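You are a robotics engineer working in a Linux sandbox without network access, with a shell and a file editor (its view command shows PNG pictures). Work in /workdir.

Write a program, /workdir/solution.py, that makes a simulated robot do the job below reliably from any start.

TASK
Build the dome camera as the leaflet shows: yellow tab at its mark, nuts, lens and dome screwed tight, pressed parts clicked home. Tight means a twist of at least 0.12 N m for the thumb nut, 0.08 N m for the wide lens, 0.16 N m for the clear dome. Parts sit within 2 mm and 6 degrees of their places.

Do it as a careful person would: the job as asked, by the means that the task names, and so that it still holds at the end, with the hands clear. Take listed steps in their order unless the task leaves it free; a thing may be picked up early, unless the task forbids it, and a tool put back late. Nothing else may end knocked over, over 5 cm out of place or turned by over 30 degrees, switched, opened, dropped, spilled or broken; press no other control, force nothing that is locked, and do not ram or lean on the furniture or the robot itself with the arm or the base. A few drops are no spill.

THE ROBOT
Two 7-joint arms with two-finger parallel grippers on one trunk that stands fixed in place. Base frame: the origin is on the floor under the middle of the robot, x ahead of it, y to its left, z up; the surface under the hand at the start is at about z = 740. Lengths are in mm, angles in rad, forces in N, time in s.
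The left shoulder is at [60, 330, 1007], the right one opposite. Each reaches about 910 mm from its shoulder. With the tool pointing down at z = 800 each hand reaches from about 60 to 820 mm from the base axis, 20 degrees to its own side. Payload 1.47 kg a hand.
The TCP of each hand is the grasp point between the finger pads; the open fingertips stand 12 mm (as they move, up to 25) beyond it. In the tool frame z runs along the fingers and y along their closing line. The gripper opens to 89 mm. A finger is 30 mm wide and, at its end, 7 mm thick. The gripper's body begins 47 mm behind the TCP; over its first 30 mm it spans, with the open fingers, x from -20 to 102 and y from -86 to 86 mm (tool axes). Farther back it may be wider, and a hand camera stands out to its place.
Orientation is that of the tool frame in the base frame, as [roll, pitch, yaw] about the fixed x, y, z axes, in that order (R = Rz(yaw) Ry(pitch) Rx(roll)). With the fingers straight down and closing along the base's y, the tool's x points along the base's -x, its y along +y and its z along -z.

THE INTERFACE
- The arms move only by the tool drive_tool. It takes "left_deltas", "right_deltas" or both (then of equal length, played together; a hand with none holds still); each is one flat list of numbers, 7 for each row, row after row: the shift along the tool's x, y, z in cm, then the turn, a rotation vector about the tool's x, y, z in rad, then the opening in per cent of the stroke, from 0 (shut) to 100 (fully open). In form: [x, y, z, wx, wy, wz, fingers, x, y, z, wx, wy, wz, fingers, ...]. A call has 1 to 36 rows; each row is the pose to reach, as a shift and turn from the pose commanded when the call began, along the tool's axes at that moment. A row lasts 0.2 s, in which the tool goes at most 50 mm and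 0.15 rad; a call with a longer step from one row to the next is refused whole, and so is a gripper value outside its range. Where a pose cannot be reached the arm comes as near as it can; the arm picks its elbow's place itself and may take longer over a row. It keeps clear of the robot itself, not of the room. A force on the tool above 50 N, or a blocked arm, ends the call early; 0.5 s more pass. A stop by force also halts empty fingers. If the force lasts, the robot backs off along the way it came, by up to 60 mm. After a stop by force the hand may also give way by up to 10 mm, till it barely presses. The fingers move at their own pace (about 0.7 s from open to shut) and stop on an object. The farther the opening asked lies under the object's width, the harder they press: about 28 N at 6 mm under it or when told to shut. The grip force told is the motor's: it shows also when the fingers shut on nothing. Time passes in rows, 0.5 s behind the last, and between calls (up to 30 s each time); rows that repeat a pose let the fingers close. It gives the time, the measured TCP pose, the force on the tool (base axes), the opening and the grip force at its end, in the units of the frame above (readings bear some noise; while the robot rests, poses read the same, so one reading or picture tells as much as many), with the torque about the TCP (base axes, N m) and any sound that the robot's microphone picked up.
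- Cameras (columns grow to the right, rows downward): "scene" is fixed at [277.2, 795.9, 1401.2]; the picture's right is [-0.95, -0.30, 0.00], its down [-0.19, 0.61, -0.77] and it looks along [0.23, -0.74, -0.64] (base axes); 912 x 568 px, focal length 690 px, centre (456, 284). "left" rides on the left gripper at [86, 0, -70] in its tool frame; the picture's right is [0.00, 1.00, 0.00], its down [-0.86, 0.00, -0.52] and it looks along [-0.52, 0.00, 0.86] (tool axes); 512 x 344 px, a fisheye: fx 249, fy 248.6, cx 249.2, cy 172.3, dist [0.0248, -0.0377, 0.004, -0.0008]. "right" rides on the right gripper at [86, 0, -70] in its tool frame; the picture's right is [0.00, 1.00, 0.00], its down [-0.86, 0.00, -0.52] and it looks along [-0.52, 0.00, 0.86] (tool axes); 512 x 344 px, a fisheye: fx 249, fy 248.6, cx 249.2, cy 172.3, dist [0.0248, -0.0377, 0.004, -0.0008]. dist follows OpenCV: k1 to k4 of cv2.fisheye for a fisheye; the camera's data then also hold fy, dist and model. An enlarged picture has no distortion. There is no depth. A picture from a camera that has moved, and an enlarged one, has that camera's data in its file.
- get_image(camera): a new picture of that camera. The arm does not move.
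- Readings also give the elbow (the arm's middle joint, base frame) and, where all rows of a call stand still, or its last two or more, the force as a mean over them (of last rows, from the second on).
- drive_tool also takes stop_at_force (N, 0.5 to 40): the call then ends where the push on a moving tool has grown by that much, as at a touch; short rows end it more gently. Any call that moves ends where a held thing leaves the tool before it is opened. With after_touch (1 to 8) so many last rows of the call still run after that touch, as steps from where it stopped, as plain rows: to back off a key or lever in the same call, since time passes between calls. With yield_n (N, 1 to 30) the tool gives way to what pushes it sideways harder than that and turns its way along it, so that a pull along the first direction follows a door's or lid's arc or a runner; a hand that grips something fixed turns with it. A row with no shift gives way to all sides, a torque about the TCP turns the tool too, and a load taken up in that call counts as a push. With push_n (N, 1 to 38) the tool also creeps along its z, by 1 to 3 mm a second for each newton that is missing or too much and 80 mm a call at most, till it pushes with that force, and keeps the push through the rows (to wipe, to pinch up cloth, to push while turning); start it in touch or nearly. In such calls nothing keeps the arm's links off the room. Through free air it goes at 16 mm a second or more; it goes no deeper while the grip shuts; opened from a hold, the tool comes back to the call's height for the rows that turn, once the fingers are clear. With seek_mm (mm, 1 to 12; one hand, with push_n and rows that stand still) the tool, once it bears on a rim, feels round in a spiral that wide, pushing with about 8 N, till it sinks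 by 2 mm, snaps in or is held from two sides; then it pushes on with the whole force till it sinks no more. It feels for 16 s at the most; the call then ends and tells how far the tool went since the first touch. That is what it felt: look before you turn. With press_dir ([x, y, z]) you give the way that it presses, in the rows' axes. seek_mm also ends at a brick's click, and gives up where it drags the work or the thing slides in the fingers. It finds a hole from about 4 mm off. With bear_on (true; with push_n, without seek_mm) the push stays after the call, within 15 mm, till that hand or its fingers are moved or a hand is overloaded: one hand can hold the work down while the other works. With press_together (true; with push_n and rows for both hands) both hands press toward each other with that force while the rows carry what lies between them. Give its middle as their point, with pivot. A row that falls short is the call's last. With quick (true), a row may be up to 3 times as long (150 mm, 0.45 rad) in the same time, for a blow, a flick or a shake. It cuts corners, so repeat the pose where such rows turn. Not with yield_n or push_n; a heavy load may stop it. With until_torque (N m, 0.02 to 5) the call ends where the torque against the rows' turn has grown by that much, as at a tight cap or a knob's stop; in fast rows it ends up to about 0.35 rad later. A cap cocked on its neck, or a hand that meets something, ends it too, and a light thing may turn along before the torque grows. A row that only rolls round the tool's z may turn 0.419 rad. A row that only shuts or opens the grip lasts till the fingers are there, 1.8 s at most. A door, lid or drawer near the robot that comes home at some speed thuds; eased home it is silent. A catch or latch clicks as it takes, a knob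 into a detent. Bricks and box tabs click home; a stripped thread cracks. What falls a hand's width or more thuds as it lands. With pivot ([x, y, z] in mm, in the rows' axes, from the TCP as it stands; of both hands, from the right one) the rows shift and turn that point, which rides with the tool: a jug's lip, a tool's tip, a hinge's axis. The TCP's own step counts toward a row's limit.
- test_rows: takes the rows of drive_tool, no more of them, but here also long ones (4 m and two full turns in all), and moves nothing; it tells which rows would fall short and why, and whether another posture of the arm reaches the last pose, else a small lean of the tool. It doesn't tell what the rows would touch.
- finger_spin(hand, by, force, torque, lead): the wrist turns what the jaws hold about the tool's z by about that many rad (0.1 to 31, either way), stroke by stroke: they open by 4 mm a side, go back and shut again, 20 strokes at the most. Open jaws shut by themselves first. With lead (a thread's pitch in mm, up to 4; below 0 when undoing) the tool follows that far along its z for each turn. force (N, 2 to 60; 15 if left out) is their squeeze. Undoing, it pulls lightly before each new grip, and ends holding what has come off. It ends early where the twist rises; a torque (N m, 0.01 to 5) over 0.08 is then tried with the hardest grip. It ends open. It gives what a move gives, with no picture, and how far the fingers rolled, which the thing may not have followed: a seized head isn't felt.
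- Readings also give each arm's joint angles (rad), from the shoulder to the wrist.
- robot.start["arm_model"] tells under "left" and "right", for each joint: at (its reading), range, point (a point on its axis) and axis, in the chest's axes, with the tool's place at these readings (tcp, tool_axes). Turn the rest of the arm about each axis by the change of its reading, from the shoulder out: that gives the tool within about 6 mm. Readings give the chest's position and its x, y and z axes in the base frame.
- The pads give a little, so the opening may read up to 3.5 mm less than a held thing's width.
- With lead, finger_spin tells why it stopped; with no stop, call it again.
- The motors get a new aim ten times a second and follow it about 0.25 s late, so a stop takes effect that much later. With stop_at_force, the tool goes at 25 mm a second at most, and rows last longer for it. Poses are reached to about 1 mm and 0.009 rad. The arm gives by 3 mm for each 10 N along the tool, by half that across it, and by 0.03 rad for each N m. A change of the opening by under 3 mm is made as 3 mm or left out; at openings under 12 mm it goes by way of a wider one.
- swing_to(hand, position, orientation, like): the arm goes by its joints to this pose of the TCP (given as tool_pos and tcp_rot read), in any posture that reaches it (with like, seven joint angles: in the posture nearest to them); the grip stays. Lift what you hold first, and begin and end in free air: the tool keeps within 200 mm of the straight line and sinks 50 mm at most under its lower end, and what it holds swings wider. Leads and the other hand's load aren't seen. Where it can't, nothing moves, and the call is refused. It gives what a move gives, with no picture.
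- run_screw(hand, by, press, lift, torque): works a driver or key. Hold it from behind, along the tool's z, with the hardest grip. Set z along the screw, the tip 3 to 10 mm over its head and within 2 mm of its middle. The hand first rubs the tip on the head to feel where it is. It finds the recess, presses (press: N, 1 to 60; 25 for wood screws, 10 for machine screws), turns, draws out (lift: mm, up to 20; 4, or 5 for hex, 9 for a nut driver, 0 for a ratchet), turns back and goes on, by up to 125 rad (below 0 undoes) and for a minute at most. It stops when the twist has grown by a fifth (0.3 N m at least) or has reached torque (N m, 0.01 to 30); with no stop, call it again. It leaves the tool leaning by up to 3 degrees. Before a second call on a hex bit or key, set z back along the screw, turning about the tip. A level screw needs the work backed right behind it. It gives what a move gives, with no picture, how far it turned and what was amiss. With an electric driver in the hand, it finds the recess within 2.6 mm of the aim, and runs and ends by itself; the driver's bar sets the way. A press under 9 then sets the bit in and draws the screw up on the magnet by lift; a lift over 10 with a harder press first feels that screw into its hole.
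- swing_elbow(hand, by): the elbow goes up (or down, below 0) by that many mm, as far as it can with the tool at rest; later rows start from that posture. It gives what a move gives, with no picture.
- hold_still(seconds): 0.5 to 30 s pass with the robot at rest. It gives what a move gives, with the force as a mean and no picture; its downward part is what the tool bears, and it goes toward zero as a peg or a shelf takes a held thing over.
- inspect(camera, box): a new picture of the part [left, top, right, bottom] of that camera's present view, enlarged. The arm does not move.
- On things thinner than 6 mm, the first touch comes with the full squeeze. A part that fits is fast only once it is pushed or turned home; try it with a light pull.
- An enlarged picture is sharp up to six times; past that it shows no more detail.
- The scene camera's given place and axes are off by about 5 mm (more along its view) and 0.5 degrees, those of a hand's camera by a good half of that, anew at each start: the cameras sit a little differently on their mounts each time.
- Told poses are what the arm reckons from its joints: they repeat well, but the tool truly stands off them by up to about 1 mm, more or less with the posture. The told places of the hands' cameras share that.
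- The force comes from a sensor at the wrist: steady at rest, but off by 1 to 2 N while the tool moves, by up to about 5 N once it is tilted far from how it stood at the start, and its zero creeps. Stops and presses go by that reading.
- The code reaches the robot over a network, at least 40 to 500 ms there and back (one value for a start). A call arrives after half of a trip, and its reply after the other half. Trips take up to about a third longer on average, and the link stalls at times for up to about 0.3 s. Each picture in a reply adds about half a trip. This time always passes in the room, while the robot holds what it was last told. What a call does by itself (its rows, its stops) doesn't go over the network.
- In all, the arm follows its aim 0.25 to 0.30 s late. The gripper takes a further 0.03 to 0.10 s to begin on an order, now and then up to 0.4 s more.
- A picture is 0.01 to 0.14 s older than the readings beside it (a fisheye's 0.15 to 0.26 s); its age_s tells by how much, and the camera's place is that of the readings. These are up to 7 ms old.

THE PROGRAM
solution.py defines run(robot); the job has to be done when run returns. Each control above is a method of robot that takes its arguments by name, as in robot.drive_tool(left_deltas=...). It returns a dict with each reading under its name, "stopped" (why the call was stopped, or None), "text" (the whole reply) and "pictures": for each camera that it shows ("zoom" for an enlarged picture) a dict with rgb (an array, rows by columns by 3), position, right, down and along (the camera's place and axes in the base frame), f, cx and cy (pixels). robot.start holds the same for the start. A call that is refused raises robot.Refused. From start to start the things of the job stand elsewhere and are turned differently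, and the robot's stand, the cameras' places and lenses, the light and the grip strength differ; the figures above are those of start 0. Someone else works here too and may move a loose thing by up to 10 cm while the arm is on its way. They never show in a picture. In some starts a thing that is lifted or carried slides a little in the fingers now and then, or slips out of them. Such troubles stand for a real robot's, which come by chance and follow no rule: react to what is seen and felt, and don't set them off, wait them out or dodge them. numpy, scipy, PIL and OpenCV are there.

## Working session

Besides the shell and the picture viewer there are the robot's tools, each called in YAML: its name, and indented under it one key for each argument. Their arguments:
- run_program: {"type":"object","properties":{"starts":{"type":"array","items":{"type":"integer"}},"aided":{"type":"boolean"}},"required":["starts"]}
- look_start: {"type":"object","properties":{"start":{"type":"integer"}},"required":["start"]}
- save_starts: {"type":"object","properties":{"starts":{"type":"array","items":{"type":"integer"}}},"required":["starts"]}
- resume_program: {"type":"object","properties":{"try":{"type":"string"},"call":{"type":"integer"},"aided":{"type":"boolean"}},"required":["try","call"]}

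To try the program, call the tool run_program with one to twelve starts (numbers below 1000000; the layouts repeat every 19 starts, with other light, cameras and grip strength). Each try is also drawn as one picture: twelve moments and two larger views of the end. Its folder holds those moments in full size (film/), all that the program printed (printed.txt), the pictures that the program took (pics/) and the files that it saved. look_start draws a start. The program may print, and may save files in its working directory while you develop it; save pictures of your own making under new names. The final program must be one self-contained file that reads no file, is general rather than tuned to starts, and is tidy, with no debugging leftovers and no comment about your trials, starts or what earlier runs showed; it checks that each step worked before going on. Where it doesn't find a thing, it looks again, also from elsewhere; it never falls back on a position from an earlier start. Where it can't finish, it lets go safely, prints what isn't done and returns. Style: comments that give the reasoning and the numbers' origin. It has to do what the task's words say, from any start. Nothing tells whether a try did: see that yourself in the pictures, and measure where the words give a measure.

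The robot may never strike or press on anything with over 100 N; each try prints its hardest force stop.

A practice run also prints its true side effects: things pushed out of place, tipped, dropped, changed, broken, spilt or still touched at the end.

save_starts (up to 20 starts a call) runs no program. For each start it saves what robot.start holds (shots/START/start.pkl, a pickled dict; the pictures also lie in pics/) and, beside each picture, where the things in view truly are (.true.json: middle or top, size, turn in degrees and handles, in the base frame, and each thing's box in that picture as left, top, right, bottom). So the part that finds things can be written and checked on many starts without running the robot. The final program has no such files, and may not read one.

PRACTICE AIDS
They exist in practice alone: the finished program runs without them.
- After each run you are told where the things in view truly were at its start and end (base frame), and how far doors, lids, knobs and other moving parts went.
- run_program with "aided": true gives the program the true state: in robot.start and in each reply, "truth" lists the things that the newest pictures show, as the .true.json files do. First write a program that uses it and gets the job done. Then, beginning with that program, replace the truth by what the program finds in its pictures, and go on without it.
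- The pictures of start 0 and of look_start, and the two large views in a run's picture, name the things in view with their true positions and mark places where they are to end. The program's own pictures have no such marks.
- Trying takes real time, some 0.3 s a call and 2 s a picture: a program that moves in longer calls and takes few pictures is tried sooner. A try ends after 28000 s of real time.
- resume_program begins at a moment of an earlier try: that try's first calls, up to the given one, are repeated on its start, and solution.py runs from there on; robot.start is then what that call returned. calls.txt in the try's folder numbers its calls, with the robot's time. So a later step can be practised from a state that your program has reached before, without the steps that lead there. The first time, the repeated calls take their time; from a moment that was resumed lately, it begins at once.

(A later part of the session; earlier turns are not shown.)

```bash
cd /workdir; cat src/c_shapes* src/d_hand*
```

```text
# ----------------------------------------------------------------------------------------------
# The kit. Sizes in mm, measured in enlarged pictures of the parts; z counts from a part's foot.
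# ----------------------------------------------------------------------------------------------
class Paint(namedtuple("Paint", "tint spread")):
    """A colour as the logarithms of red over green, of blue over green and of the brightness."""

    def likeness(self, tints):
        return 1 / (1 + (((tints - np.float32(self.tint)) / np.float32(self.spread)) ** 2).sum(-1) ** 2)


# Read from pictures of the bench. The table's and the trays' paints take in their shadows too.
RED = Paint((0.59, -0.06, 4.92), (0.22, 0.2, 1.2))
BLUE = Paint((-0.28, 0.2, 4.68), (0.14, 0.13, 0.9))
WHITE = Paint((-0.02, 0.02, 5.35), (0.16, 0.16, 0.55))
CREAM = Paint((0.02, -0.08, 5.35), (0.16, 0.12, 0.35))
GREY = Paint((0.0, 0.04, 4.7), (0.22, 0.14, 0.45))
SLATE = Paint((-0.01, 0.03, 4.3), (0.2, 0.14, 0.35))
BLACK = Paint((0.05, 0.03, 3.85), (0.4, 0.18, 0.6))
CLEAR = Paint((0.08, 0.02, 4.95), (0.25, 0.13, 0.4))
GOLD = Paint((0.21, -0.8, 4.9), (0.2, 0.42, 0.7))
ORANGE = Paint((0.57, -0.5, 4.85), (0.25, 0.25, 0.6))
GREEN = Paint((-0.26, -0.16, 4.5), (0.24, 0.2, 0.8))
ROYAL = Paint((-0.32, 0.48, 4.8), (0.25, 0.2, 0.6))
GROUND = (RED, BLUE)


def rectangle(x, y, half_x, half_y):
    return [(x - half_x, y - half_y), (x + half_x, y - half_y), (x + half_x, y + half_y), (x - half_x, y + half_y)]


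def circle(x, y, z, radius, count=16):
    return np.array([(x, y, z) + radius * level(a) for a in np.arange(count) * math.tau / count])


def patch(x, y, z, half_x, half_y):
    return np.array([(x + half_x * u, y + half_y * v, z) for u in (-1, -0.5, 0, 0.5, 1) for v in (-1, 0, 1)])


class Kind:
    """A kind of part in one of its postures, with what tells it from the others.

    body: (radius, top) or (radius, top, x, y) drums that take in the whole part.
    zones: (inner radius, outer radius, z, paints) of rings on its upper side.
    marks: (points, paint) of patches that show which way it is turned.
    part: the same part in the posture in which it is built in, if this is another one.
    """

    def __init__(self, name, shape, body, zones, marks=(), count=1, part=None):
        self.name, self.shape, self.zones, self.marks, self.count = name, shape, zones, marks, count
        self.body = [(*drum, 0, 0)[:4] for drum in body]
        self.radius = max(radius + math.hypot(x, y) for radius, _, x, y in self.body)
        self.height = max(drum[1] for drum in self.body)
        self.part = part or self

    def drums(self, pose, margin=0.0):
        return [Drum(pose * Pose((x, y, 0)), radius + margin, -margin, top + margin) for radius, top, x, y in self.body]


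NEAR, FAR = (-80, 80), (110, 250)
STUDS = [(0.0, 37.5), (-29.55, -23.1), (29.55, -23.1)]
STUD_TOP = 24.5
WHITE_SOCKET, ORANGE_SOCKET, SLOT = (-31.2, 16.9), (31.2, 16.9), (0, -35.3)

BASE = Kind(
    "base",
    Shape([Rim(55.46, 3.3, NEAR, -1), Rim(51.8, 9.85, (130, 230), -1), Rim(50.22, 9.7, (125, 235), 1),
           *polygon([(0, -46.3), (-6.1, -35.8), (6.1, -35.8)], 3.5),
           *[Rim(1.57, STUD_TOP, at=s) for s in STUDS], *[Flanks(2.4, 16, 23, at=s) for s in STUDS]]),
    [(56, 4), (52, 10), *[(2.4, STUD_TOP, *s) for s in STUDS]],
    [(0, 30, 3.5, [WHITE]), (30, 55, 3.5, [WHITE, GREY])], [(circle(0, -39.3, 3.5, 2), ORANGE)])
SLEEVE = Kind(
    "spacer sleeve", Shape([Rim(6.41, 10.35), Rim(2.84, 9.7, FAR, 1), Rim(6.58, -0.1, (-60, 60))]),
    [(6.5, 10.5)], [(3.8, 5.4, 10.4, [CREAM]), (0, 1.6, 9, [GREY, SLATE, BLACK, *GROUND])], count=3)
BOARD = Kind(
    "board",
    Shape([Rim(47.37, 1.72), *[Rim(3.07, 1.93, at=s) for s in STUDS], Rim(15.85, 29.57, FAR), Rim(13.17, 25.8, FAR, -1),
           Rim(8.35, 6.97, FAR, -1, WHITE_SOCKET), Rim(9.17, 6.95, FAR, 0, ORANGE_SOCKET)], [(0, 0, 16.5, 1.6, 25)]),
    [(47.5, 2), (16, 29.6), (8.4, 7, *WHITE_SOCKET), (9.2, 7, *ORANGE_SOCKET), *[(6, 7, x, SLOT[1]) for x in (-8, 0, 8)]],
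    [(24, 45, 1.7, [GREEN]), (0, 11, 26, [WHITE])],
    [(circle(*ORANGE_SOCKET, 7, 8.4), ORANGE), (circle(*WHITE_SOCKET, 7, 7.4), WHITE)])
NUT = Kind(
    "thumb nut", Shape([Rim(2.9, 11.2, sign=1), Rim(7.5, 10.85, FAR), Rim(7.8, 3.0, (-60, 60))]),
    [(7.6, 12)], [(4, 6.8, 11.5, [GOLD])], count=3)
# The card is built in on its edge, with its label to -y. It comes lying flat, with that edge to +y.
CARD = Kind(
    "radio card",
    Shape([*polygon(rectangle(0, 0.1, 10.85, 2.9), 13.8),
           *[Line((-6, -3.3, z), (6, -3.3, z), (0, 0, out), -1) for z, out in ((6.1, -1), (11.9, 1))],
           *[Line((-8, 3 * s, 0.3), (8, 3 * s, 0.3), (0, s, 0)) for s in (-1, 1)]],
          [(x, 0, 3.2, 0, 13.6) for x in (-7.5, -3.75, 0, 3.75, 7.5)]),
    [(4.5, 14, x, 0) for x in (-7.5, 0, 7.5)], [(0, 2.5, 13.8, [ROYAL])],
    [(patch(0, 0, 13.8, 9, 1.2), ROYAL), (patch(0, 0, 0, 6, 1.5)[:, [0, 2, 1]] + (0, -3.3, 9), WHITE)])
FLAT_CARD = Kind(
    "radio card",
    Shape([*polygon(rectangle(0, -2.04, 7.87, 2.91), 6.6, -1), *polygon(rectangle(0, -0.1, 10.85, 6.78), 6.1),
           *polygon(rectangle(0, 0, 10.85, 6.97), 0.3)], [(-4, 0, 6.6, 0, 6), (4, 0, 6.6, 0, 6)]),
    [(8.5, 6.6, x, 0) for x in (-4.4, 4.4)], [(0, 8, 6.5, [WHITE, ROYAL])],
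    [(patch(0, -2, 6.6, 6, 1.5), WHITE), (patch(0, 4, 6.3, 8, 1.2), ROYAL)], part=CARD)
CAPSULE = Kind(
    "drying capsule",
    Shape([Rim(6.82, 12.6, FAR), Rim(6.83, 12.45, NEAR, -1), Rim(7.2, 0.25, (-60, 60)), Flanks(6.9, 3, 11)]),
    [(7, 13)], [(0, 6, 12.6, [ORANGE])])
MICROPHONE = Kind(
    "microphone", Shape([Rim(4.53, 13.43, sign=1), Rim(5.39, 13.26, FAR), Rim(5.94, 0.26, (-60, 60))]),
    [(5.9, 13.5)], [(0, 2.2, 13.4, [SLATE]), (2.2, 3.4, 13.4, [SLATE]), (4.6, 5.6, 13.4, [WHITE, GREY])])
MODULE = Kind(
    "night module",
    Shape([Rim(12.55, 0, (-50, 50)), Rim(12.47, 7.96, NEAR, 1), Rim(5.36, 19.93, at=(0, 5)),
           *[Line((7 * s, -3, 18.8), (7 * s, 3, 18.8), (s, 0, 0)) for s in (-1, 1)],
           *polygon([(-11.0, -0.4), (-13.3, -0.4), (-11.4, -6.9), (-9.6, -5.8)], 7.5, -1)],
          [(0, -3, 7, 9, 18.5), (0, 3, 7, 9, 18.5)]),
    [(12.5, 8), (7, 19, 0, -3), (7, 20, 0, 3.5)], [(0, 10, 9, [BLACK, SLATE])],
    [(np.array([11.9 * level(a) + 7.5 * UP for a in np.radians([187, 191, 196, 201, 205])]), GOLD)])
IR_RING = Kind(
    "infrared ring",
    Shape([Rim(22.36, 1.38, (-110, 110)), Rim(16.53, 0.95, NEAR, 1), Rim(16.94, 7.92, NEAR), Rim(11.4, 14.77, NEAR),
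           Rim(12.72, 13.73, FAR)], [(0, 0, 13, 0, 13)]),
    [(22.4, 3), (17, 8), (13, 15)], [(12, 15.5, 9, [BLACK, SLATE]), (18, 21.8, 1.5, [GREY, WHITE])])
LENS = Kind(
    "wide lens",
    Shape([Rim(14.8, 11.1, FAR, 1), Rim(14.98, -0.2, (-60, 60), 1), Rim(11.39, 12.45), Flanks(14.92, 1, 10, 1)]),
    [(15, 13)], [(0, 11, 11, [BLACK]), (11, 14, 11, [BLACK])])
SEAL = Kind(
    "light seal", Shape([Rim(18.31, 9.34), Rim(15.46, 9.17), Rim(18.4, -0.25, NEAR, 1)]),
    [(18.4, 10)], [(15.8, 18, 9.4, [GREY, SLATE]), (0, 10, 5, GROUND)])
HOUSING = Kind(
    "housing", Shape([Rim(55.54, 0, (-35, 35)), Rim(55.52, 25.48, (-120, 120)), Rim(25.13, 39.97, (-60, 60), 1)]),
    [(55.5, 26), (42, 30), (27.2, 41)], [(31, 53, 28, [WHITE]), (0, 15, 41, [BLACK, *GROUND])])
LINER = Kind(
    "dome liner", Shape([Rim(19.49, 22.36), Rim(26.22, 0.5, (-50, 50), 1), Rim(20.96, 23.0, (140, 220), 1)]),
    [(26.5, 14), (23, 24)], [(21, 24.5, 18, [BLACK, SLATE]), (0, 8, 12, [BLACK, *GROUND])])
DOME = Kind(
    "clear dome", Shape([Rim(29.59, 0, NEAR), Rim(27.38, 9.08), Rim(29.34, 9.0, FAR)]),
    [(29.6, 9), (27.5, 32), (20, 46)], [(27.6, 29.2, 8, [CLEAR]), (10, 22, 9, GROUND)])
PARTS = [SLEEVE, BOARD, NUT, CARD, CAPSULE, MICROPHONE, MODULE, IR_RING, LENS, SEAL, HOUSING, LINER, DOME]
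POSTURES = [*PARTS, FLAT_CARD]

# The work as it looks with the board on (15 mm up) and with the housing on (4 mm up).
DECK = Kind(
    "base with its board",
    Shape([Rim(55.46, 3.3, (-60, 60), -1), Rim(47.37, 16.72), Rim(15.85, 44.57, FAR),
           Rim(8.35, 21.97, FAR, -1, WHITE_SOCKET), Rim(9.17, 21.95, FAR, 0, ORANGE_SOCKET),
           *polygon(rectangle(*SLOT, 13, 5.7), 22), *polygon([(0, -46.7), (-4, -42), (4, -42)], 16.7, -1)],
          [(0, 0, 16.5, 16.6, 40)]),
    [(56, 4), (52, 10), (47.5, 17), (16, 44.6)], [(26, 45, 16.7, [GREEN]), (50, 55, 6, [WHITE, GREY])],
    [(circle(*ORANGE_SOCKET, 22, 8.4), ORANGE), (circle(*WHITE_SOCKET, 22, 7.4), WHITE)])
SHELL = Kind(
    "base with its housing",
    Shape([Rim(55.54, 4, (-35, 35)), Rim(55.52, 29.48, (-120, 120)), Rim(25.13, 43.97, (-60, 60), 1)]),
    [(55.5, 30), (42, 34), (27.2, 45)], [(31, 53, 32, [WHITE])])


# ----------------------------------------------------------------------------------------------
# A hand with its camera
# ----------------------------------------------------------------------------------------------
STROKE = 88.7
DOWN = np.diag([-1.0, 1.0, -1.0])
MOUNT = Pose((86, 0, -70), turn((-0.4256, -0.4256, 1.528)))


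class Trouble(Exception):
    """A step did not go as it has to."""


def tip_depth(gap):
    """How far the fingertips stand beyond the TCP: they swing on links 55 mm long."""
    return math.sqrt(55 ** 2 - (gap / 2 - 9) ** 2) - 29.6


def finger_edges(gap, all_of_them=True):
    """The fingers' outline in the tool frame, as the hand's own camera sees it against the table."""
    edges, tip = [], tip_depth(gap)
    for side in (-1, 1):
        def edge(a, b, out):
            ends = [(x, side * (gap / 2 + y), tip + z) for x, y, z in (a, b)]
            edges.append(Line(*ends, (0, side * out[0], out[1]), 1))

        edge((-9.5, 0, 0.06), (10.5, 0, 0.06), (-1, 0))
        edge((-14.82, 0, -6), (-14.82, 0, -31), (-1, 0))
        edge((15.55, 6.99, -4), (15.55, 6.99, -12), (1, 0))
        if all_of_them:
            edge((15.59, 3, -1.06), (15.59, 6, -1.06), (0, 1))
        if all_of_them and gap < 70:
            edge((7.45, 10.5, -9.99), (7.45, 13, -9.99), (0, 1))
            edge((7.45, 13.98, -16), (7.45, 13.98, -25), (1, 0))
    return Shape(edges)


def finger_boxes(tool, gap, margin=0.0):
    """The room that the fingers take: a plate with the pad and, from 10 mm up, a rib behind it."""
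    boxes, tip = [], tip_depth(gap)
    for side in (-1, 1):
        for half, thick, end in ((15.5, 7, tip), (8, 14, tip - 10)):
            low, high = sorted((side * (gap / 2 - margin), side * (gap / 2 + thick + margin)))
            boxes.append(Box(tool, (-half - margin, low, -47), (half + margin, high, end + margin)))
    return boxes


def hand_points(gap):
    """Points on the fingers, and on the gripper's body, its camera and the wrist (tool frame)."""
    tip, half = tip_depth(gap), max(60, 42 + gap / 2)
    fingers = [(x, side * (gap / 2 + y), tip - z) for side in (-1, 1)
               for xs, ys, zs in ((np.linspace(-15.5, 15.5, 7), (0, 7), (0, 7, 16, 30)), ((-8, 0, 8), (14,), (10, 20, 32)))
               for x in xs for y in ys for z in zs]
    body = [*[(x, y, z) for x in (-22, 22) for y in np.linspace(-half, half, 7) for z in (-47, -77)],
            *[(-58, y, z) for y in (-18, 18) for z in (-85, -122)],
            *[(x, y, z) for x in (45, 75, 105) for y in (-25, 25) for z in (-47, -100)],
            *np.concatenate([circle(0, 0, z, 48, 8) for z in (-120, -200, -280)])]
    return np.array(fingers), np.array(body)


def tool_axes(yaw, tilt=0.0):
    """Fingers down. At yaw 0 the camera is on the robot's side; a tilt swings the tips away from it."""
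    return turn(yaw * UP) @ turn((0, -tilt, 0)) @ DOWN


def yaw_of(tool):
    return wrap(heading(tool.axes[:, 1]) - math.pi / 2)


class Link:
    """Passes calls on to the robot, keeps the newest readings and counts the clicks that it hears."""

    def __init__(self, robot):
        self.robot, self.reading, self.clicks = robot, robot.start, 0

    def call(self, name, **arguments):
        try:
            reply = getattr(self.robot, name)(**arguments)
        except self.robot.Refused as refusal:
            raise Trouble(f"a move was refused: {refusal}") from refusal
        self.clicks += bool(re.search(r"^heard:.*(snap|click)", reply["text"], re.MULTILINE))
        if "left_tool_pos" in reply:
            self.reading = reply
        return reply


class Hand:
    def __init__(self, link, side):
        self.link, self.side = link, side
        self.outward = 1 if side == "left" else -1
        self.shoulder = np.array([60.0, 330.0 * self.outward, 1007.0])
        self.optics = {key: link.reading["pictures"][side][key] for key in ("f", "fy", "cx", "cy", "dist")}
        self.mount = MOUNT
        self.opening = STROKE
        self.load = None

    def read(self, name):
        return np.array(self.link.reading[f"{self.side}_{name}"], float)

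    @property
    def pose(self):
        return Pose(self.read("tool_pos"), Rotation.from_euler("xyz", self.read("tcp_rot")).as_matrix())

    @property
    def gap(self):
        return float(self.read("finger_gap"))

    def holds(self, width):
        """The pads give, so the opening reads up to 3.5 mm less than a held thing's width."""
        return max(1.2, width - 4.5) < self.gap < width + 2

    def twist(self, point):
        """The torque (N m) on the tool about the upright line through a point."""
        return self.read("torque")[2] + np.cross((self.pose.at - point) / 1000, self.read("ft_force"))[2]

    def azimuth(self, point):
        return heading(np.asarray(point) - self.shoulder)

    @property
    def wrist(self):
        """The last joint's angle; it ends at +-3.05 rad, where the camera passes under the forearm."""
        return float(self.read("joint angles")[6])

    def wrist_at(self, tool):
        """About how the last joint stands at a pose, if the elbow is at its highest."""
        return wrap(self.outward * (yaw_of(tool) - self.azimuth(tool.at)) + math.pi)

    @property
    def slouch(self):
        """How far the last joint is turned to make up for an elbow that has wandered to one side."""
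        return wrap(self.wrist - self.wrist_at(self.pose))

    def raise_elbow(self):
        if abs(self.slouch) > 0.3 and self.pose.lean < 0.1:
            with contextlib.suppress(Trouble):
                self.link.call("swing_elbow", hand=self.side, by=250)

    def effort(self, tool):
        """How ill a pose suits this arm: 0 at ease, about 100 at the end of its reach or of its wrist's turn."""
        out, along = level(self.azimuth(tool.at)), tool.axes[:, 2]
        # By the arm's model the wrist's middle lies 287 mm behind the TCP and 76 mm aside, and it gets
        # at most 649 mm from the shoulder.
        wrist = tool.at - 287 * along - 76 * unit(out - (out @ along) * along)
        askew = along[:2] - max(0.0, along @ out) * out[:2]
        excess = ((np.linalg.norm(wrist - self.shoulder) - 600) / 5, (abs(self.wrist_at(tool)) - 2.5) / 0.07,
                  np.linalg.norm(askew) / 0.15, (-self.outward * tool.at[1] - 120) / 10)
        return float((np.maximum(excess, 0) ** 2).sum())

    def hanging(self, x, y, z):
        """A pose with the fingers down and the camera on the robot's side, as far as the wrist allows."""
        return Pose((x, y, z), tool_axes(self.outward * max(0.0, self.outward * self.azimuth((x, y, z)) + 0.15)))

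    def drive(self, poses, **options):
        """Plays rows through these poses; tells why the call ended early, if it did."""
        back, rows = self.pose.inverse(), []
        for pose in poses:
            step = back * pose
            rows += [*(step.at / 10), *turn_of(step.axes), 100 * min(1.0, self.opening / STROKE)]
        return self.link.call("drive_tool", **{f"{self.side}_deltas": [float(v) for v in rows]}, **options)["stopped"]

    def line(self, target, pace=45.0, start=None):
        """Poses along the straight way to a target, within a row's limits."""
        start = start or self.pose
        twist = turn_of(target.axes @ start.axes.T)
        count = max(1, math.ceil(max(np.linalg.norm(target.at - start.at) / pace, np.linalg.norm(twist) / 0.14)))
        return [Pose(start.at + (target.at - start.at) * s, turn(twist * s) @ start.axes)
                for s in np.arange(1, count + 1) / count]

    def go(self, target, pace=45.0, **options):
        return self.drive([*self.line(target, pace), target], **options)

    def is_at(self, target, within=2.5):
        miss = self.pose.inverse() * target
        return np.linalg.norm(miss.at) < within and np.linalg.norm(turn_of(miss.axes)) < 0.03

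    def settle_at(self, target, within=0.3):
        """Comes closer to a pose than one move does. The joints stick, so each try starts 2 mm above it."""
        for _ in range(3):
            if apart(self.pose.at, target.at) > within:
                self.drive([target.shifted(2 * UP), target, target])

    def lower(self, target, pace, enough=1.5):
        """Goes down to a pose unless it meets something; tells how far above the pose it stays."""
        # The force reads up to 2 N off in motion, so a stop that comes early is tried once more.
        for force in (4, 6):
            way = np.linalg.norm(target.at - self.pose.at)
            self.go(target, max(pace, way / 34), stop_at_force=force)
            if self.pose.at[2] - target.at[2] < enough:
                break
        return self.pose.at[2] - target.at[2]

    def push(self, force):
        """The shift that presses straight down with a force: the arm gives 0.5 mm for each N, partly outward."""
        return -0.5 * force * (UP + 0.3 * level(self.azimuth(self.pose.at)))

    def press(self, touch, most):
        """From over a pose of first touch, presses down harder step by step until something clicks."""
        clicks, zero, moved = self.link.clicks, self.read("ft_force"), np.zeros(3)
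        if self.lower(touch.shifted(-4 * UP), 1.2, 7) > 7:
            raise Trouble("the fingers meet something before they can press")
        for _ in range(18):
            force = self.read("ft_force") - zero
            if self.link.clicks > clicks or force[2] > most - 1:
                break
            # Giving way to the side keeps the light work from sliding off under the push.
            step = self.push(0.9 * min(7.0, most + 0.5 - force[2])) + 0.2 * force * (1, 1, 0)
            moved += step
            if self.drive([self.pose.shifted(share * step) for share in (0.5, 1, 1)]):
                return
        self.drive([self.pose.shifted(-share * moved) for share in (0.5, 1, 1)])

    def travel(self, target, height, pace=45.0):
        """Up to a height, across (turning the way that the wrist allows) and down; tells if it got there."""
        for _ in range(8):
            start = self.pose
            way = apart(start.at, target.at)
            # The elbow finds a new place on a long way, so the wrist first keeps well off its ends.
            room = 3.0 - min(0.8, way / 300)
            wanted = self.wrist_at(target) + self.slouch
            # A row's turn counts from the call's start, so a call stays under half a turn.
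            swing = wrap(self.azimuth(target.at) - self.azimuth(start.at))
            whole = swing + self.outward * (wanted - self.wrist)
            spin = np.clip(swing + self.outward * (np.clip(wanted, -room, room) - self.wrist), -2.9, 2.9)
            last = abs(spin - whole) < 1e-6
            if not last and way < 3 and abs(spin) < 0.02:
                return False
            lean = turn_of(start.axes.T @ turn(-whole * UP) @ target.axes)
            first, second = (np.array([*p.at[:2], max(height, p.at[2])]) for p in (start, target))
            count = math.ceil(max(np.linalg.norm(second - first) / pace, (abs(spin) + np.linalg.norm(lean)) / 0.14, 1))
            across = [Pose(first + s * (second - first), turn(s * spin * UP) @ start.axes @ turn(s * lean))
                      for s in np.arange(count + 1) / count]
            poses = [*self.line(across[0], 0.6 * pace), *across[1:], across[-1]]
            if last:
                poses += [*self.line(target, 0.6 * pace, across[-1]), target]
            stopped = self.drive(poses[:36])
            if stopped:
                raise Trouble(f"the {self.side} hand was stopped on its way: {stopped}")
            if self.is_at(target):
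                return True
            if last and np.linalg.norm(self.pose.at - start.at) < 1 and abs(wrap(yaw_of(self.pose) - yaw_of(start))) < 0.02:
                return False
        return False

    def set_gap(self, opening):
        self.opening = opening
        self.drive([self.pose])

    def pixel(self, points):
        """Where points lie in the camera's whole (fisheye) picture."""
        q = (self.pose * self.mount).inner(points)
        off = np.arctan2(np.linalg.norm(q[..., :2], axis=-1, keepdims=True), q[..., 2:])
        off = off * np.polyval([*self.optics["dist"][::-1], 1], off ** 2)
        return unit(q[..., :2]) * off * (self.optics["f"], self.optics["fy"]) + (self.optics["cx"], self.optics["cy"])

    def picture(self, box):
        return self.link.call("inspect", camera=self.side, box=[int(v) for v in box])["pictures"]["zoom"]

    def view(self, box):
        picture = self.picture(box)
        # The picture tells the hand's axes to one more digit than the readings do.
        axes = np.column_stack([picture[key] for key in ("right", "down", "along")]) @ MOUNT.axes.T
        tool = Pose(self.pose.at, Rotation.from_matrix(axes).as_matrix())
        view = View(picture, tool * self.mount, finger_boxes(tool, self.gap, 1.0))
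        view.tool = tool
        return view

    def look(self, point, radius):
        """An enlarged picture of what lies within `radius` of a point."""
        middle = self.pixel(point)
        half = np.clip(self.optics["f"] * math.atan2(radius, np.linalg.norm((self.pose * self.mount).at - point)), 42, 171)
        middle = np.clip(middle, half, np.array([512, 344]) - half)
        return self.view([*(middle - half), *(middle + half)])

    def calibrate(self):
        """Finds how the camera truly sits (some mm off its told place) from the hand's own fingers."""
        views = []
        for gap, half in ((STROKE, 135), (60, 100), (30, 65)):
            self.opening = gap
            self.drive([self.pose] * 5)
            box = (249 - half, min(230 - half, 344 - 2 * half), 249 + half, min(230 + half, 344))
            views.append((View(self.picture(box), MOUNT), self.gap))
        mount, support = mount_from_fingers(views)
        if support > 0.55:
            self.mount = mount


def mount_from_fingers(views):
    slack = (4, 4, 4, 0.004, 0.004, 0.004)
    fit = settle([(view, finger_edges(gap, False)) for view, gap in views], Pose(), slack, (5, 4, 2.5, 1.5))
    fit = settle([(view, finger_edges(gap)) for view, gap in views], fit.pose, slack, (1.2, 0.8, 0.5), Pose())
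    return fit.pose.inverse() * MOUNT, fit.support
```

```bash
cd /workdir; cat src/e_find* src/f_bench*
```

```text
# ----------------------------------------------------------------------------------------------
# Finding the trays, the leaflet and the parts
# ----------------------------------------------------------------------------------------------
TABLE, TRAY_FLOOR, TRAY_RIM, TRAY_WALL = 740.0, 748.0, 757.0, 10.0
LEAFLET_LEAN = math.radians(27)
Thing = namedtuple("Thing", "kind pose score")


def tints_of(rgb):
    """A picture's colours as paints. The table and the trays show the local light, which is taken out."""
    logs = np.log(cv2.GaussianBlur(rgb, (0, 0), 0.7).astype(np.float32) + 12)
    tints = np.stack([logs[..., 0] - logs[..., 1], logs[..., 2] - logs[..., 1], logs.mean(-1)], -1)
    small = tints[::4, ::4]
    red = (small[..., 0] > 0.35) & (abs(small[..., 1]) < 0.25)
    blue = (small[..., 0] < -0.12) & (small[..., 1] > 0.08)
    weight = (red | blue).astype(np.float32)[..., None]
    light = (small - np.where(red[..., None], RED.tint, BLUE.tint)).astype(np.float32) * weight
    light = cv2.GaussianBlur(light, (0, 0), 12) / (cv2.GaussianBlur(weight, (0, 0), 12)[..., None] + 1e-3)
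    return tints - cv2.resize(light, tints.shape[1::-1])


def plane(x_range, y_range, z, pace=1.0):
    x, y = np.meshgrid(np.arange(*x_range, pace), np.arange(*y_range, pace), indexing="ij")
    return np.stack([x, y, np.full_like(x, z)], -1)


def ring_kernel(inner, outer):
    half = math.ceil(outer)
    radius = np.hypot(*np.mgrid[-half:half + 1, -half:half + 1])
    kernel = np.clip(np.minimum(radius - inner if inner else 1, outer - radius) + 0.5, 0, 1)
    return (kernel / kernel.sum()).astype(np.float32)


class Palette:
    """Tells how much places in a picture look like given paints."""

    def __init__(self, view):
        self.view, self.tints, self.maps = view.behind([]), tints_of(view.rgb), {}

    def likeness(self, points, paints):
        for paint in paints:
            if paint not in self.maps:
                self.maps[paint] = paint.likeness(self.tints)
        pixels = np.atleast_2d(self.view.project(points))
        pixels = pixels.reshape(len(pixels), -1, 2).astype(np.float32)
        found = [cv2.remap(self.maps[paint], pixels, None, cv2.INTER_LINEAR) for paint in paints]
        return np.max(found, 0).reshape(np.shape(points)[:-1])

    def turned(self, kind, pose):
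        """The part turned to where its marks show best, and how well they do."""
        poses = [Pose.upright(pose.at, yaw) for yaw in np.radians(np.arange(0, 360, 2))]
        merit = np.mean([self.likeness(np.array([p.outer(points) for p in poses]), [paint]).mean(1)
                         for points, paint in kind.marks], 0)
        best = np.argmax(np.roll(merit, 2) + merit + np.roll(merit, -2))
        return poses[best], merit[best]

    def clear_around(self, kind, pose):
        """The share of bare ground in a band just outside the part's outline."""
        span = kind.radius + kind.height + 5
        cells = plane((-span, span), (-span, span), 0, span / 30).reshape(-1, 3) + pose.at
        inner, outer = (np.any([d.hides(self.view.eye, cells) for d in kind.drums(pose, m)], 0) for m in (1.2, 3.5))
        band = cells[outer & ~inner & self.view.sees(cells)]
        return self.likeness(band, GROUND).mean() if len(band) else 0.0

    def spots(self, kinds):
        """Places, between the table's and a tray's height, where a kind's rings of colour show."""
        middle = self.view.on_level(np.array(self.view.rgb.shape[1::-1]) / 2, TABLE)
        cells = plane((-200, 200), (-200, 200), (TABLE + TRAY_FLOOR) / 2) + (*middle[:2], 0)
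        seen = self.view.sees(cells).astype(np.float32)

        def share(inner, outer, z, paints):
            kernel = ring_kernel(inner, outer)
            shown = seen * self.view.holds(self.view.project(cells + z * UP))
            found, whole = (cv2.filter2D(a, -1, kernel, borderType=cv2.BORDER_CONSTANT)
                            for a in (shown * self.likeness(cells + z * UP, paints), shown))
            return np.maximum(found, 0) / np.maximum(whole, 0.8)

        for kind in kinds:
            # Seen at a slant, the part's flank reaches out by up to a third of its height.
            edge = kind.radius + 0.3 * kind.height + 1
            colours = np.prod([share(*zone) for zone in kind.zones], 0) ** (1 / len(kind.zones))
            score = colours * share(edge, edge + 3, kind.height / 2, GROUND)
            for _ in range(kind.count + 2):
                row, column = np.unravel_index(score.argmax(), score.shape)
                if score[row, column] < 0.33:
                    break
                yield kind, cells[row, column], colours[row, column]
                cv2.circle(score, (int(column), int(row)), int(1.8 * kind.radius), 0, -1)

    def things(self, kinds, floor):
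        """Candidates for these kinds, scored by their colours, their size and their outline."""
        view = self.view
        for kind, spot, score in self.spots(kinds):
            top = kind.zones[0][2] * UP
            pose = Pose(view.on_level(view.project(spot + top), floor(spot) + top[2]) - top)
            if kind.marks:
                pose, merit = self.turned(kind, pose)
                score *= min(1.0, 0.4 + merit)
            pose = slide_onto(view, kind.shape, pose, 1.5 + 0.15 * kind.radius)
            fit = settle([(view, kind.shape)], pose, (3, 3, 0.3, 1e-3, 1e-3, 0.1 if kind.marks else 1e-3), (1.5, 0.8))
            yield Thing(kind, fit.pose, score * self.clear_around(kind, fit.pose) * math.sqrt(fit.support))


def choose(candidates, counts):
    """The best candidates that do not overlap, up to so many of each part. True ones score 0.3 to 0.95."""
    def votes(thing):
        """A wrong kind has a wrong height, so pictures from different sides disagree on its place."""
        agreeing = sorted(t.score for t in candidates if t.kind is thing.kind and apart(t.pose.at, thing.pose.at) < 3)
        return thing.score + 0.5 * sum(agreeing[-3:-1])

    chosen = []
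    for thing in sorted((t for t in candidates if t.score > 0.25), key=votes, reverse=True):
        part = thing.kind.part
        if (sum(t.kind.part is part for t in chosen) < counts[part]
                and all(apart(t.pose.at, thing.pose.at) > t.kind.radius + thing.kind.radius - 6 for t in chosen)):
            chosen.append(thing)
    return chosen


class Ground:
    """Where a set of pictures shows the bare trays and the bare table."""

    def __init__(self, views):
        self.views, self.masks = views, []
        for view in views:
            tints = tints_of(view.rgb)
            self.masks.append({paint: (paint.likeness(tints) > 0.5).astype(np.uint8) for paint in GROUND})

    def shows(self, cells, paint):
        found = np.zeros(cells.shape[:2], bool)
        for view, masks in zip(self.views, self.masks):
            found |= cv2.remap(masks[paint], view.project(cells).astype(np.float32), None, cv2.INTER_NEAREST) > 0
        return found

    @staticmethod
    def patches(mask, cells, least_area, width):
        """The points of each large patch in a mask, less its holes and all that is narrower than `width`."""
        pace = np.linalg.norm(cells[1, 0] - cells[0, 0])
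        mask = mask.astype(np.uint8)
        cv2.drawContours(mask, cv2.findContours(mask, cv2.RETR_EXTERNAL, cv2.CHAIN_APPROX_SIMPLE)[0], -1, 1, -1)
        mask = cv2.morphologyEx(mask, cv2.MORPH_OPEN, np.ones((int(width / pace) | 1,) * 2, np.uint8))
        count, labels = cv2.connectedComponents(mask)
        return [cells[labels == i] for i in range(1, count) if (labels == i).sum() * pace ** 2 > least_area]

    def trays(self):
        """A tray is red in some picture, and none shows the table through its rim or its foot."""
        cells = plane((200, 900), (-700, 700), TRAY_RIM, 2.0)
        mask = self.shows(cells, RED) & ~self.shows(cells, BLUE) & ~self.shows(cells - (TRAY_RIM - TABLE) * UP, BLUE)
        trays = []
        for points in self.patches(mask, cells, 150 ** 2, 60):
            middle, size, angle = cv2.minAreaRect(points[:, :2].astype(np.float32))
            half = np.array(size) / 2
            trays.append(Box(Pose.upright((*middle, 0), math.radians(angle)), (*-half, TABLE), (*half, TRAY_RIM)))
        return trays

    def leaflet(self):
        """The leaflet, as a slab that leans back from the straight front edge of a wide patch of paper."""
        cells = plane((550, 950), (-600, 600), TABLE, 2.0)
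        seen = np.any([view.sees(cells) for view in self.views], 0)
        for points in self.patches(seen & ~self.shows(cells, RED) & ~self.shows(cells, BLUE), cells, 250 * 20, 16):
            ys = np.unique(points[:, 1])
            xs = np.array([points[points[:, 1] == y, 0].min() for y in ys])
            lines = [np.polyfit(ys[[i, i + 60]], xs[[i, i + 60]], 1) for i in range(0, len(ys) - 60, 5)]
            edge = max((np.flatnonzero(np.abs(np.polyval(line, ys) - xs) < 4) for line in lines), key=len, default=[])
            if len(edge) > 100:
                slope, x = np.polyfit(ys[edge], xs[edge], 1)
                foot = Pose.upright((x, 0, TABLE), -math.atan(slope)) * Pose((0, 0, 0), turn((0, LEAFLET_LEAN, 0)))
                return [Box(foot, (0, ys[edge[0]] - 15, 0), (150, ys[edge[-1]] + 15, 320))]
        return []

    def table(self):
        """The outline of the table, as far as it is in the pictures."""
        cells = plane((150, 950), (-750, 750), TABLE, 5.0)
        patches = self.patches(self.shows(cells, RED) | self.shows(cells, BLUE), cells, 150 ** 2, 25)
        if not patches:
            raise Trouble("the table is not to be seen")
        return cv2.convexHull(np.concatenate(patches)[:, :2].astype(np.float32))


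def tray_walls(tray):
    for axis in (0, 1):
        for end in (tray.low[axis], tray.high[axis] - TRAY_WALL):
            low, high = list(tray.low), list(tray.high)
            low[axis], high[axis] = end, end + TRAY_WALL
            yield Box(tray.pose, low, high)


# ----------------------------------------------------------------------------------------------
# How each part is held, where it goes and how it is fastened
# ----------------------------------------------------------------------------------------------
TURNS = np.arange(24) * math.tau / 24
SPARE = 8.0  # the jaws open this much wider than a part
Grip = namedtuple("Grip", "width held toll")  # held: the part's pose in the tool frame


def grip_at(width, point, yaw=0.0, tilt=0.0, offset=0.0):
    """The grip that puts a point of the part between the fingertips, `offset` mm from their middle."""
    axes = tool_axes(yaw, tilt)
    held = Pose(point - axes @ (offset, 0, tip_depth(width)), axes).inverse()
    return Grip(width, held, (offset / 8) ** 2 + 10 * abs(tilt))


def grips_of(width, tips, yaws=(0.0,)):
    """Grips with the fingertips so high over a part's foot: off their middle near a wall, leaning to reach far."""
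    return [grip_at(width, max(tips, 1.5 + 7.5 * tilt) * UP, yaw, tilt, offset) for yaw in yaws
            for tilt, offset in ((0, 0), (0, -8), (0, 8), (0, -12), (0, 12), (0.2, 8), (0.35, 8))]


ENDS = (-math.pi / 2, math.pi / 2)
GRIPS = {
    SLEEVE: grips_of(13, 4.5), BOARD: grips_of(32, 14, TURNS), NUT: grips_of(15, 2.5),
    FLAT_CARD: grips_of(21.7, 1.5, ENDS), CARD: grips_of(21.7, 7.5, ENDS), CAPSULE: grips_of(14, 7),
    MICROPHONE: grips_of(11.8, 7), MODULE: grips_of(14, 11, ENDS), IR_RING: grips_of(25.6, 9.5),
    LENS: grips_of(30, 4.5), HOUSING: grips_of(54.3, 34.5), LINER: grips_of(53, 5), DOME: grips_of(59, 2),
    # The seal squashes, so one corner of the fingers takes it by the upper half of its wall.
    SEAL: [grip_at(2.4, np.array([0, y, 5.3]), 0, -math.pi / 4, -15.5) for y in (-17, 17)],
    # The base is wider than the jaws open: they take two of its studs, or later the board's column.
    BASE: [grip_at(apart(a, b) + 4.8, np.array([*np.add(a, b) / 2, 16.5]), heading(np.subtract(a, b)) + math.pi / 2)
           for a in STUDS for b in STUDS if a != b],
    DECK: [grip_at(32, 36 * UP, yaw) for yaw in TURNS],
}
# Taken at a slant of 55 degrees, the flat card can be tipped by 78 degrees, from where it falls on its edge.
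TIPPING_GRIP = grip_at(21.7, np.array([0, -2.55, 1.3]), -math.pi / 2, math.radians(-55), -15.5)
TIPPED = Pose((0, 6.95, 0), turn((math.radians(-78), 0, 0))) * Pose((0, -6.95, 0))
STOOD = Pose.upright((0, 10.2, 0), math.pi)

# A push fit: the fingertips, so far apart, press on the part so high over its foot.
Push = namedtuple("Push", "gap z")
# A thread. The fingers turn it with their tips at height z and `offset` mm off its axis, till the twist
# reaches `snug`. It is then tightened to `tight`, a third or more over the task's figure, while the other hand's
# fingertips bear on the work: at a radius and a height, with a lean and a force.
Thread = namedtuple("Thread", "width pitch z offset snug tight hold")
NUT_THREAD = Thread(15, 0.8, 23.6, 9, 0.06, 0.16, (29.5, 25.5, 0.52, 12))
LENS_THREAD = Thread(30, 0.5, 59, 0, 0.05, 0.125, (23.5, 45.3, 0.79, 18))
DOME_THREAD = Thread(59, 2.0, 44, 0, 0.075, 0.23, (41, 37, 0.79, 18))
# Heights are those of the part's foot over the base's: it ends at `seat`, stands at `entry` if it misses its
# way in, and sinks to `rest` under a light push.
Step = namedtuple("Step", "kind seat entry rest fastening", defaults=(None,))
STEPS = [
    *[Step(SLEEVE, (*stud, 4.6), STUD_TOP, 7) for stud in STUDS],
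    Step(BOARD, (0, 0, 15), STUD_TOP, 15),
    *[Step(NUT, (*stud, 16.7), STUD_TOP, 22, NUT_THREAD) for stud in STUDS],
    Step(CARD, (*SLOT, 16.7), 22, 17.3, Push(0, 14)),
    Step(CAPSULE, (*ORANGE_SOCKET, 17), 22, 17.5, Push(0, 12.8)),
    Step(MICROPHONE, (*WHITE_SOCKET, 17), 22, 17.5, Push(0, 13.5)),
    Step(MODULE, (0, 0, 41), 44.6, 41.7, Push(0, 20.2)),
    Step(IR_RING, (0, 0, 45), 62, 46, Push(28, 8)),
    Step(LENS, (0, 0, 53.5), 61, 56, LENS_THREAD),
    Step(SEAL, (0, 0, 53), 66, 60.5, Push(32, 9.5)),
    Step(HOUSING, (0, 0, 4), 10, 5, Push(58, 32)),
    Step(LINER, (0, 0, 41), 45, 42, Push(34, 23)),
    Step(DOME, (0, 0, 37), 46, 43, DOME_THREAD),
]


# ----------------------------------------------------------------------------------------------
# What stands where, and which grip has room
# ----------------------------------------------------------------------------------------------
Plan = namedtuple("Plan", "cost hand grip thing start goal")


class Bench:
    def __init__(self):
        self.trays, self.leaflet, self.table = [], [], None
        self.loose, self.fitted, self.work = [], [], None
        self.failures = []

    @property
    def stage(self):
        kinds = [step.kind for step in self.fitted]
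        return SHELL if HOUSING in kinds else DECK if BOARD in kinds else BASE

    def floor(self, point):
        in_tray = any(tray.distance(np.array([*point[:2], TRAY_FLOOR])) < -5 for tray in self.trays)
        return TRAY_FLOOR if in_tray else TABLE

    def learn(self, views):
        """Takes all places from a set of pictures; gives the kinds that are wanted but not found."""
        ground = Ground(views)
        self.trays, self.leaflet, self.table = ground.trays(), ground.leaflet(), ground.table()
        counts = {kind: kind.count - sum(step.kind is kind for step in self.fitted) for kind in [*PARTS, self.stage]}
        kinds = [kind for kind in [*POSTURES, self.stage] if counts[kind.part]]
        things = choose([thing for view in views for thing in Palette(view).things(kinds, self.floor)], counts)
        self.loose = [thing for thing in things if thing.kind is not self.stage]
        self.work = next((thing.pose for thing in things if thing.kind is self.stage), None)
        return [kind for kind in counts if sum(thing.kind.part is kind for thing in things) < counts[kind]]

    def forget(self, thing):
        self.loose = [other for other in self.loose if other is not thing]

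    @contextlib.contextmanager
    def leaving_out(self, thing):
        loose = self.loose
        self.forget(thing)
        yield
        self.loose = loose

    def work_shape(self):
        """The work's outline, with the small parts on it as things that hide some of it."""
        bulk = [(x + step.seat[0], y + step.seat[1], radius - 0.1, step.seat[2], step.seat[2] + top)
                for step in self.fitted if step.kind not in (BOARD, HOUSING) for radius, top, x, y in step.kind.body]
        return Shape(self.stage.shape.edges, [*self.stage.shape.bulk, *bulk])

    def solids(self, without=None):
        """All that stands on the table, but for the leaflet and one thing."""
        solids = [wall for tray in self.trays for wall in tray_walls(tray)]
        solids += [drum for thing in self.loose if thing is not without for drum in thing.kind.drums(thing.pose)]
        if self.work and not (without and without.kind is self.stage):
            solids += BASE.drums(self.work)
            solids += [drum for step in self.fitted for drum in step.kind.drums(self.work * Pose(step.seat))]
        return solids

    def top_along(self, start, end, radius):
        """The height of the tallest thing within a radius of a straight way."""
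        way = np.linspace(start, end, 40)
        tops = [max(map(self.floor, way))]
        for solid in self.solids():
            way[:, 2] = top = solid.pose.at[2] + np.ravel(solid.high)[-1]
            if solid.distance(way).min() < radius:
                tops.append(top)
        return max(tops)

    def off_leaflet(self, tool):
        """The pose, drawn back from the leaflet as far as the hand needs to turn round (its body is 135 mm long)."""
        for slab in self.leaflet:
            lack = 145 - slab.distance(tool.at + 47 * UP)
            if lack > 0:
                tool = tool.shifted(-lack / math.cos(LEAFLET_LEAN) * level(slab.pose.yaw))
        return tool

    def crowding(self, tools, gap, solids):
        """For each pose, how much the fingers lack of 6 mm of room, and the hand's body of 16 mm."""
        fingers, body = hand_points(gap)
        points = np.array([tool.outer(np.r_[fingers, body]) for tool in tools])
        wanted = np.r_[np.full(len(fingers), 6.0), np.full(len(body), 16.0)]
        near = [solid for solid in solids if solid.distance(tools[0].at) < 220]
        return sum((np.maximum(wanted - solid.distance(points), 0).max(1) ** 2 for solid in [*near, *self.leaflet]),
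                   np.zeros(len(tools)))

    def costs(self, hand, grip, poses, solids):
        """What speaks against holding a part at each of some poses, those that have failed before included."""
        tools = [pose * grip.held.inverse() for pose in poses]
        failed = [sum(side == hand.side and apart(tool.at, old.at) < 20 and abs(wrap(yaw_of(tool) - yaw_of(old))) < 0.5
                      for side, old in self.failures) for tool in tools]
        return self.crowding(tools, grip.width + SPARE, solids) + [hand.effort(t) for t in tools] + 25 * np.array(failed)

    def plan(self, thing, goals, hands, grips):
        """The best hand and grip to take a thing to one of some poses. A round thing counts as turned any way."""
        starts = [thing.pose] if thing.kind.marks else [Pose.upright(thing.pose.at, yaw) for yaw in TURNS]
        solids, plans = self.solids(thing), []
        for hand in hands:
            for grip in grips:
                first, second = (self.costs(hand, grip, poses, solids) for poses in (starts, goals))
                wrists = [[hand.wrist_at(pose * grip.held.inverse()) for pose in poses] for poses in (starts, goals)]
                # Of ways that are equally good, that with the least turning is the quickest.
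                cost = first[:, None] + second + 0.3 * np.abs(np.subtract.outer(*wrists)) + grip.toll
                i, j = np.unravel_index(cost.argmin(), cost.shape)
                plans.append(Plan(cost[i, j], hand, grip, thing, starts[i], goals[j]))
        return min(plans, key=lambda plan: plan.cost)

    def unease(self, spots, thing, hands):
        """What speaks against places for a thing: too little room, the leaflet, or a long reach for either hand."""
        points = spots * (1, 1, 0) + (TRAY_FLOOR + 1) * UP
        room = np.min([solid.distance(points) for solid in self.solids(thing)]
                      + [[cv2.pointPolygonTest(self.table, (x, y), True) for x, y, _ in spots]], 0) - thing.kind.radius
        lacks = [(30 - room) / 3, *[(np.linalg.norm((spots - hand.shoulder)[:, :2], axis=1) - 630) / 5 for hand in hands],
                 *[(120 - slab.distance(points)) / 5 for slab in self.leaflet]]
        return (np.maximum(lacks, 0) ** 2).sum(0)

    def free_spots(self, thing, hands, within=math.inf):
        """Places for a thing that both hands reach, the best and then the nearest first."""
        spots = plane((350, 640), (-400, 401), TABLE, 10.0).reshape(-1, 3)
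        ways = np.linalg.norm(spots - thing.pose.at, axis=1)
        order = np.argsort(self.unease(spots, thing, hands) + 0.01 * ways)
        return [np.array([*spot[:2], self.floor(spot)]) for spot in spots[order[ways[order] < within][:300]]]
```

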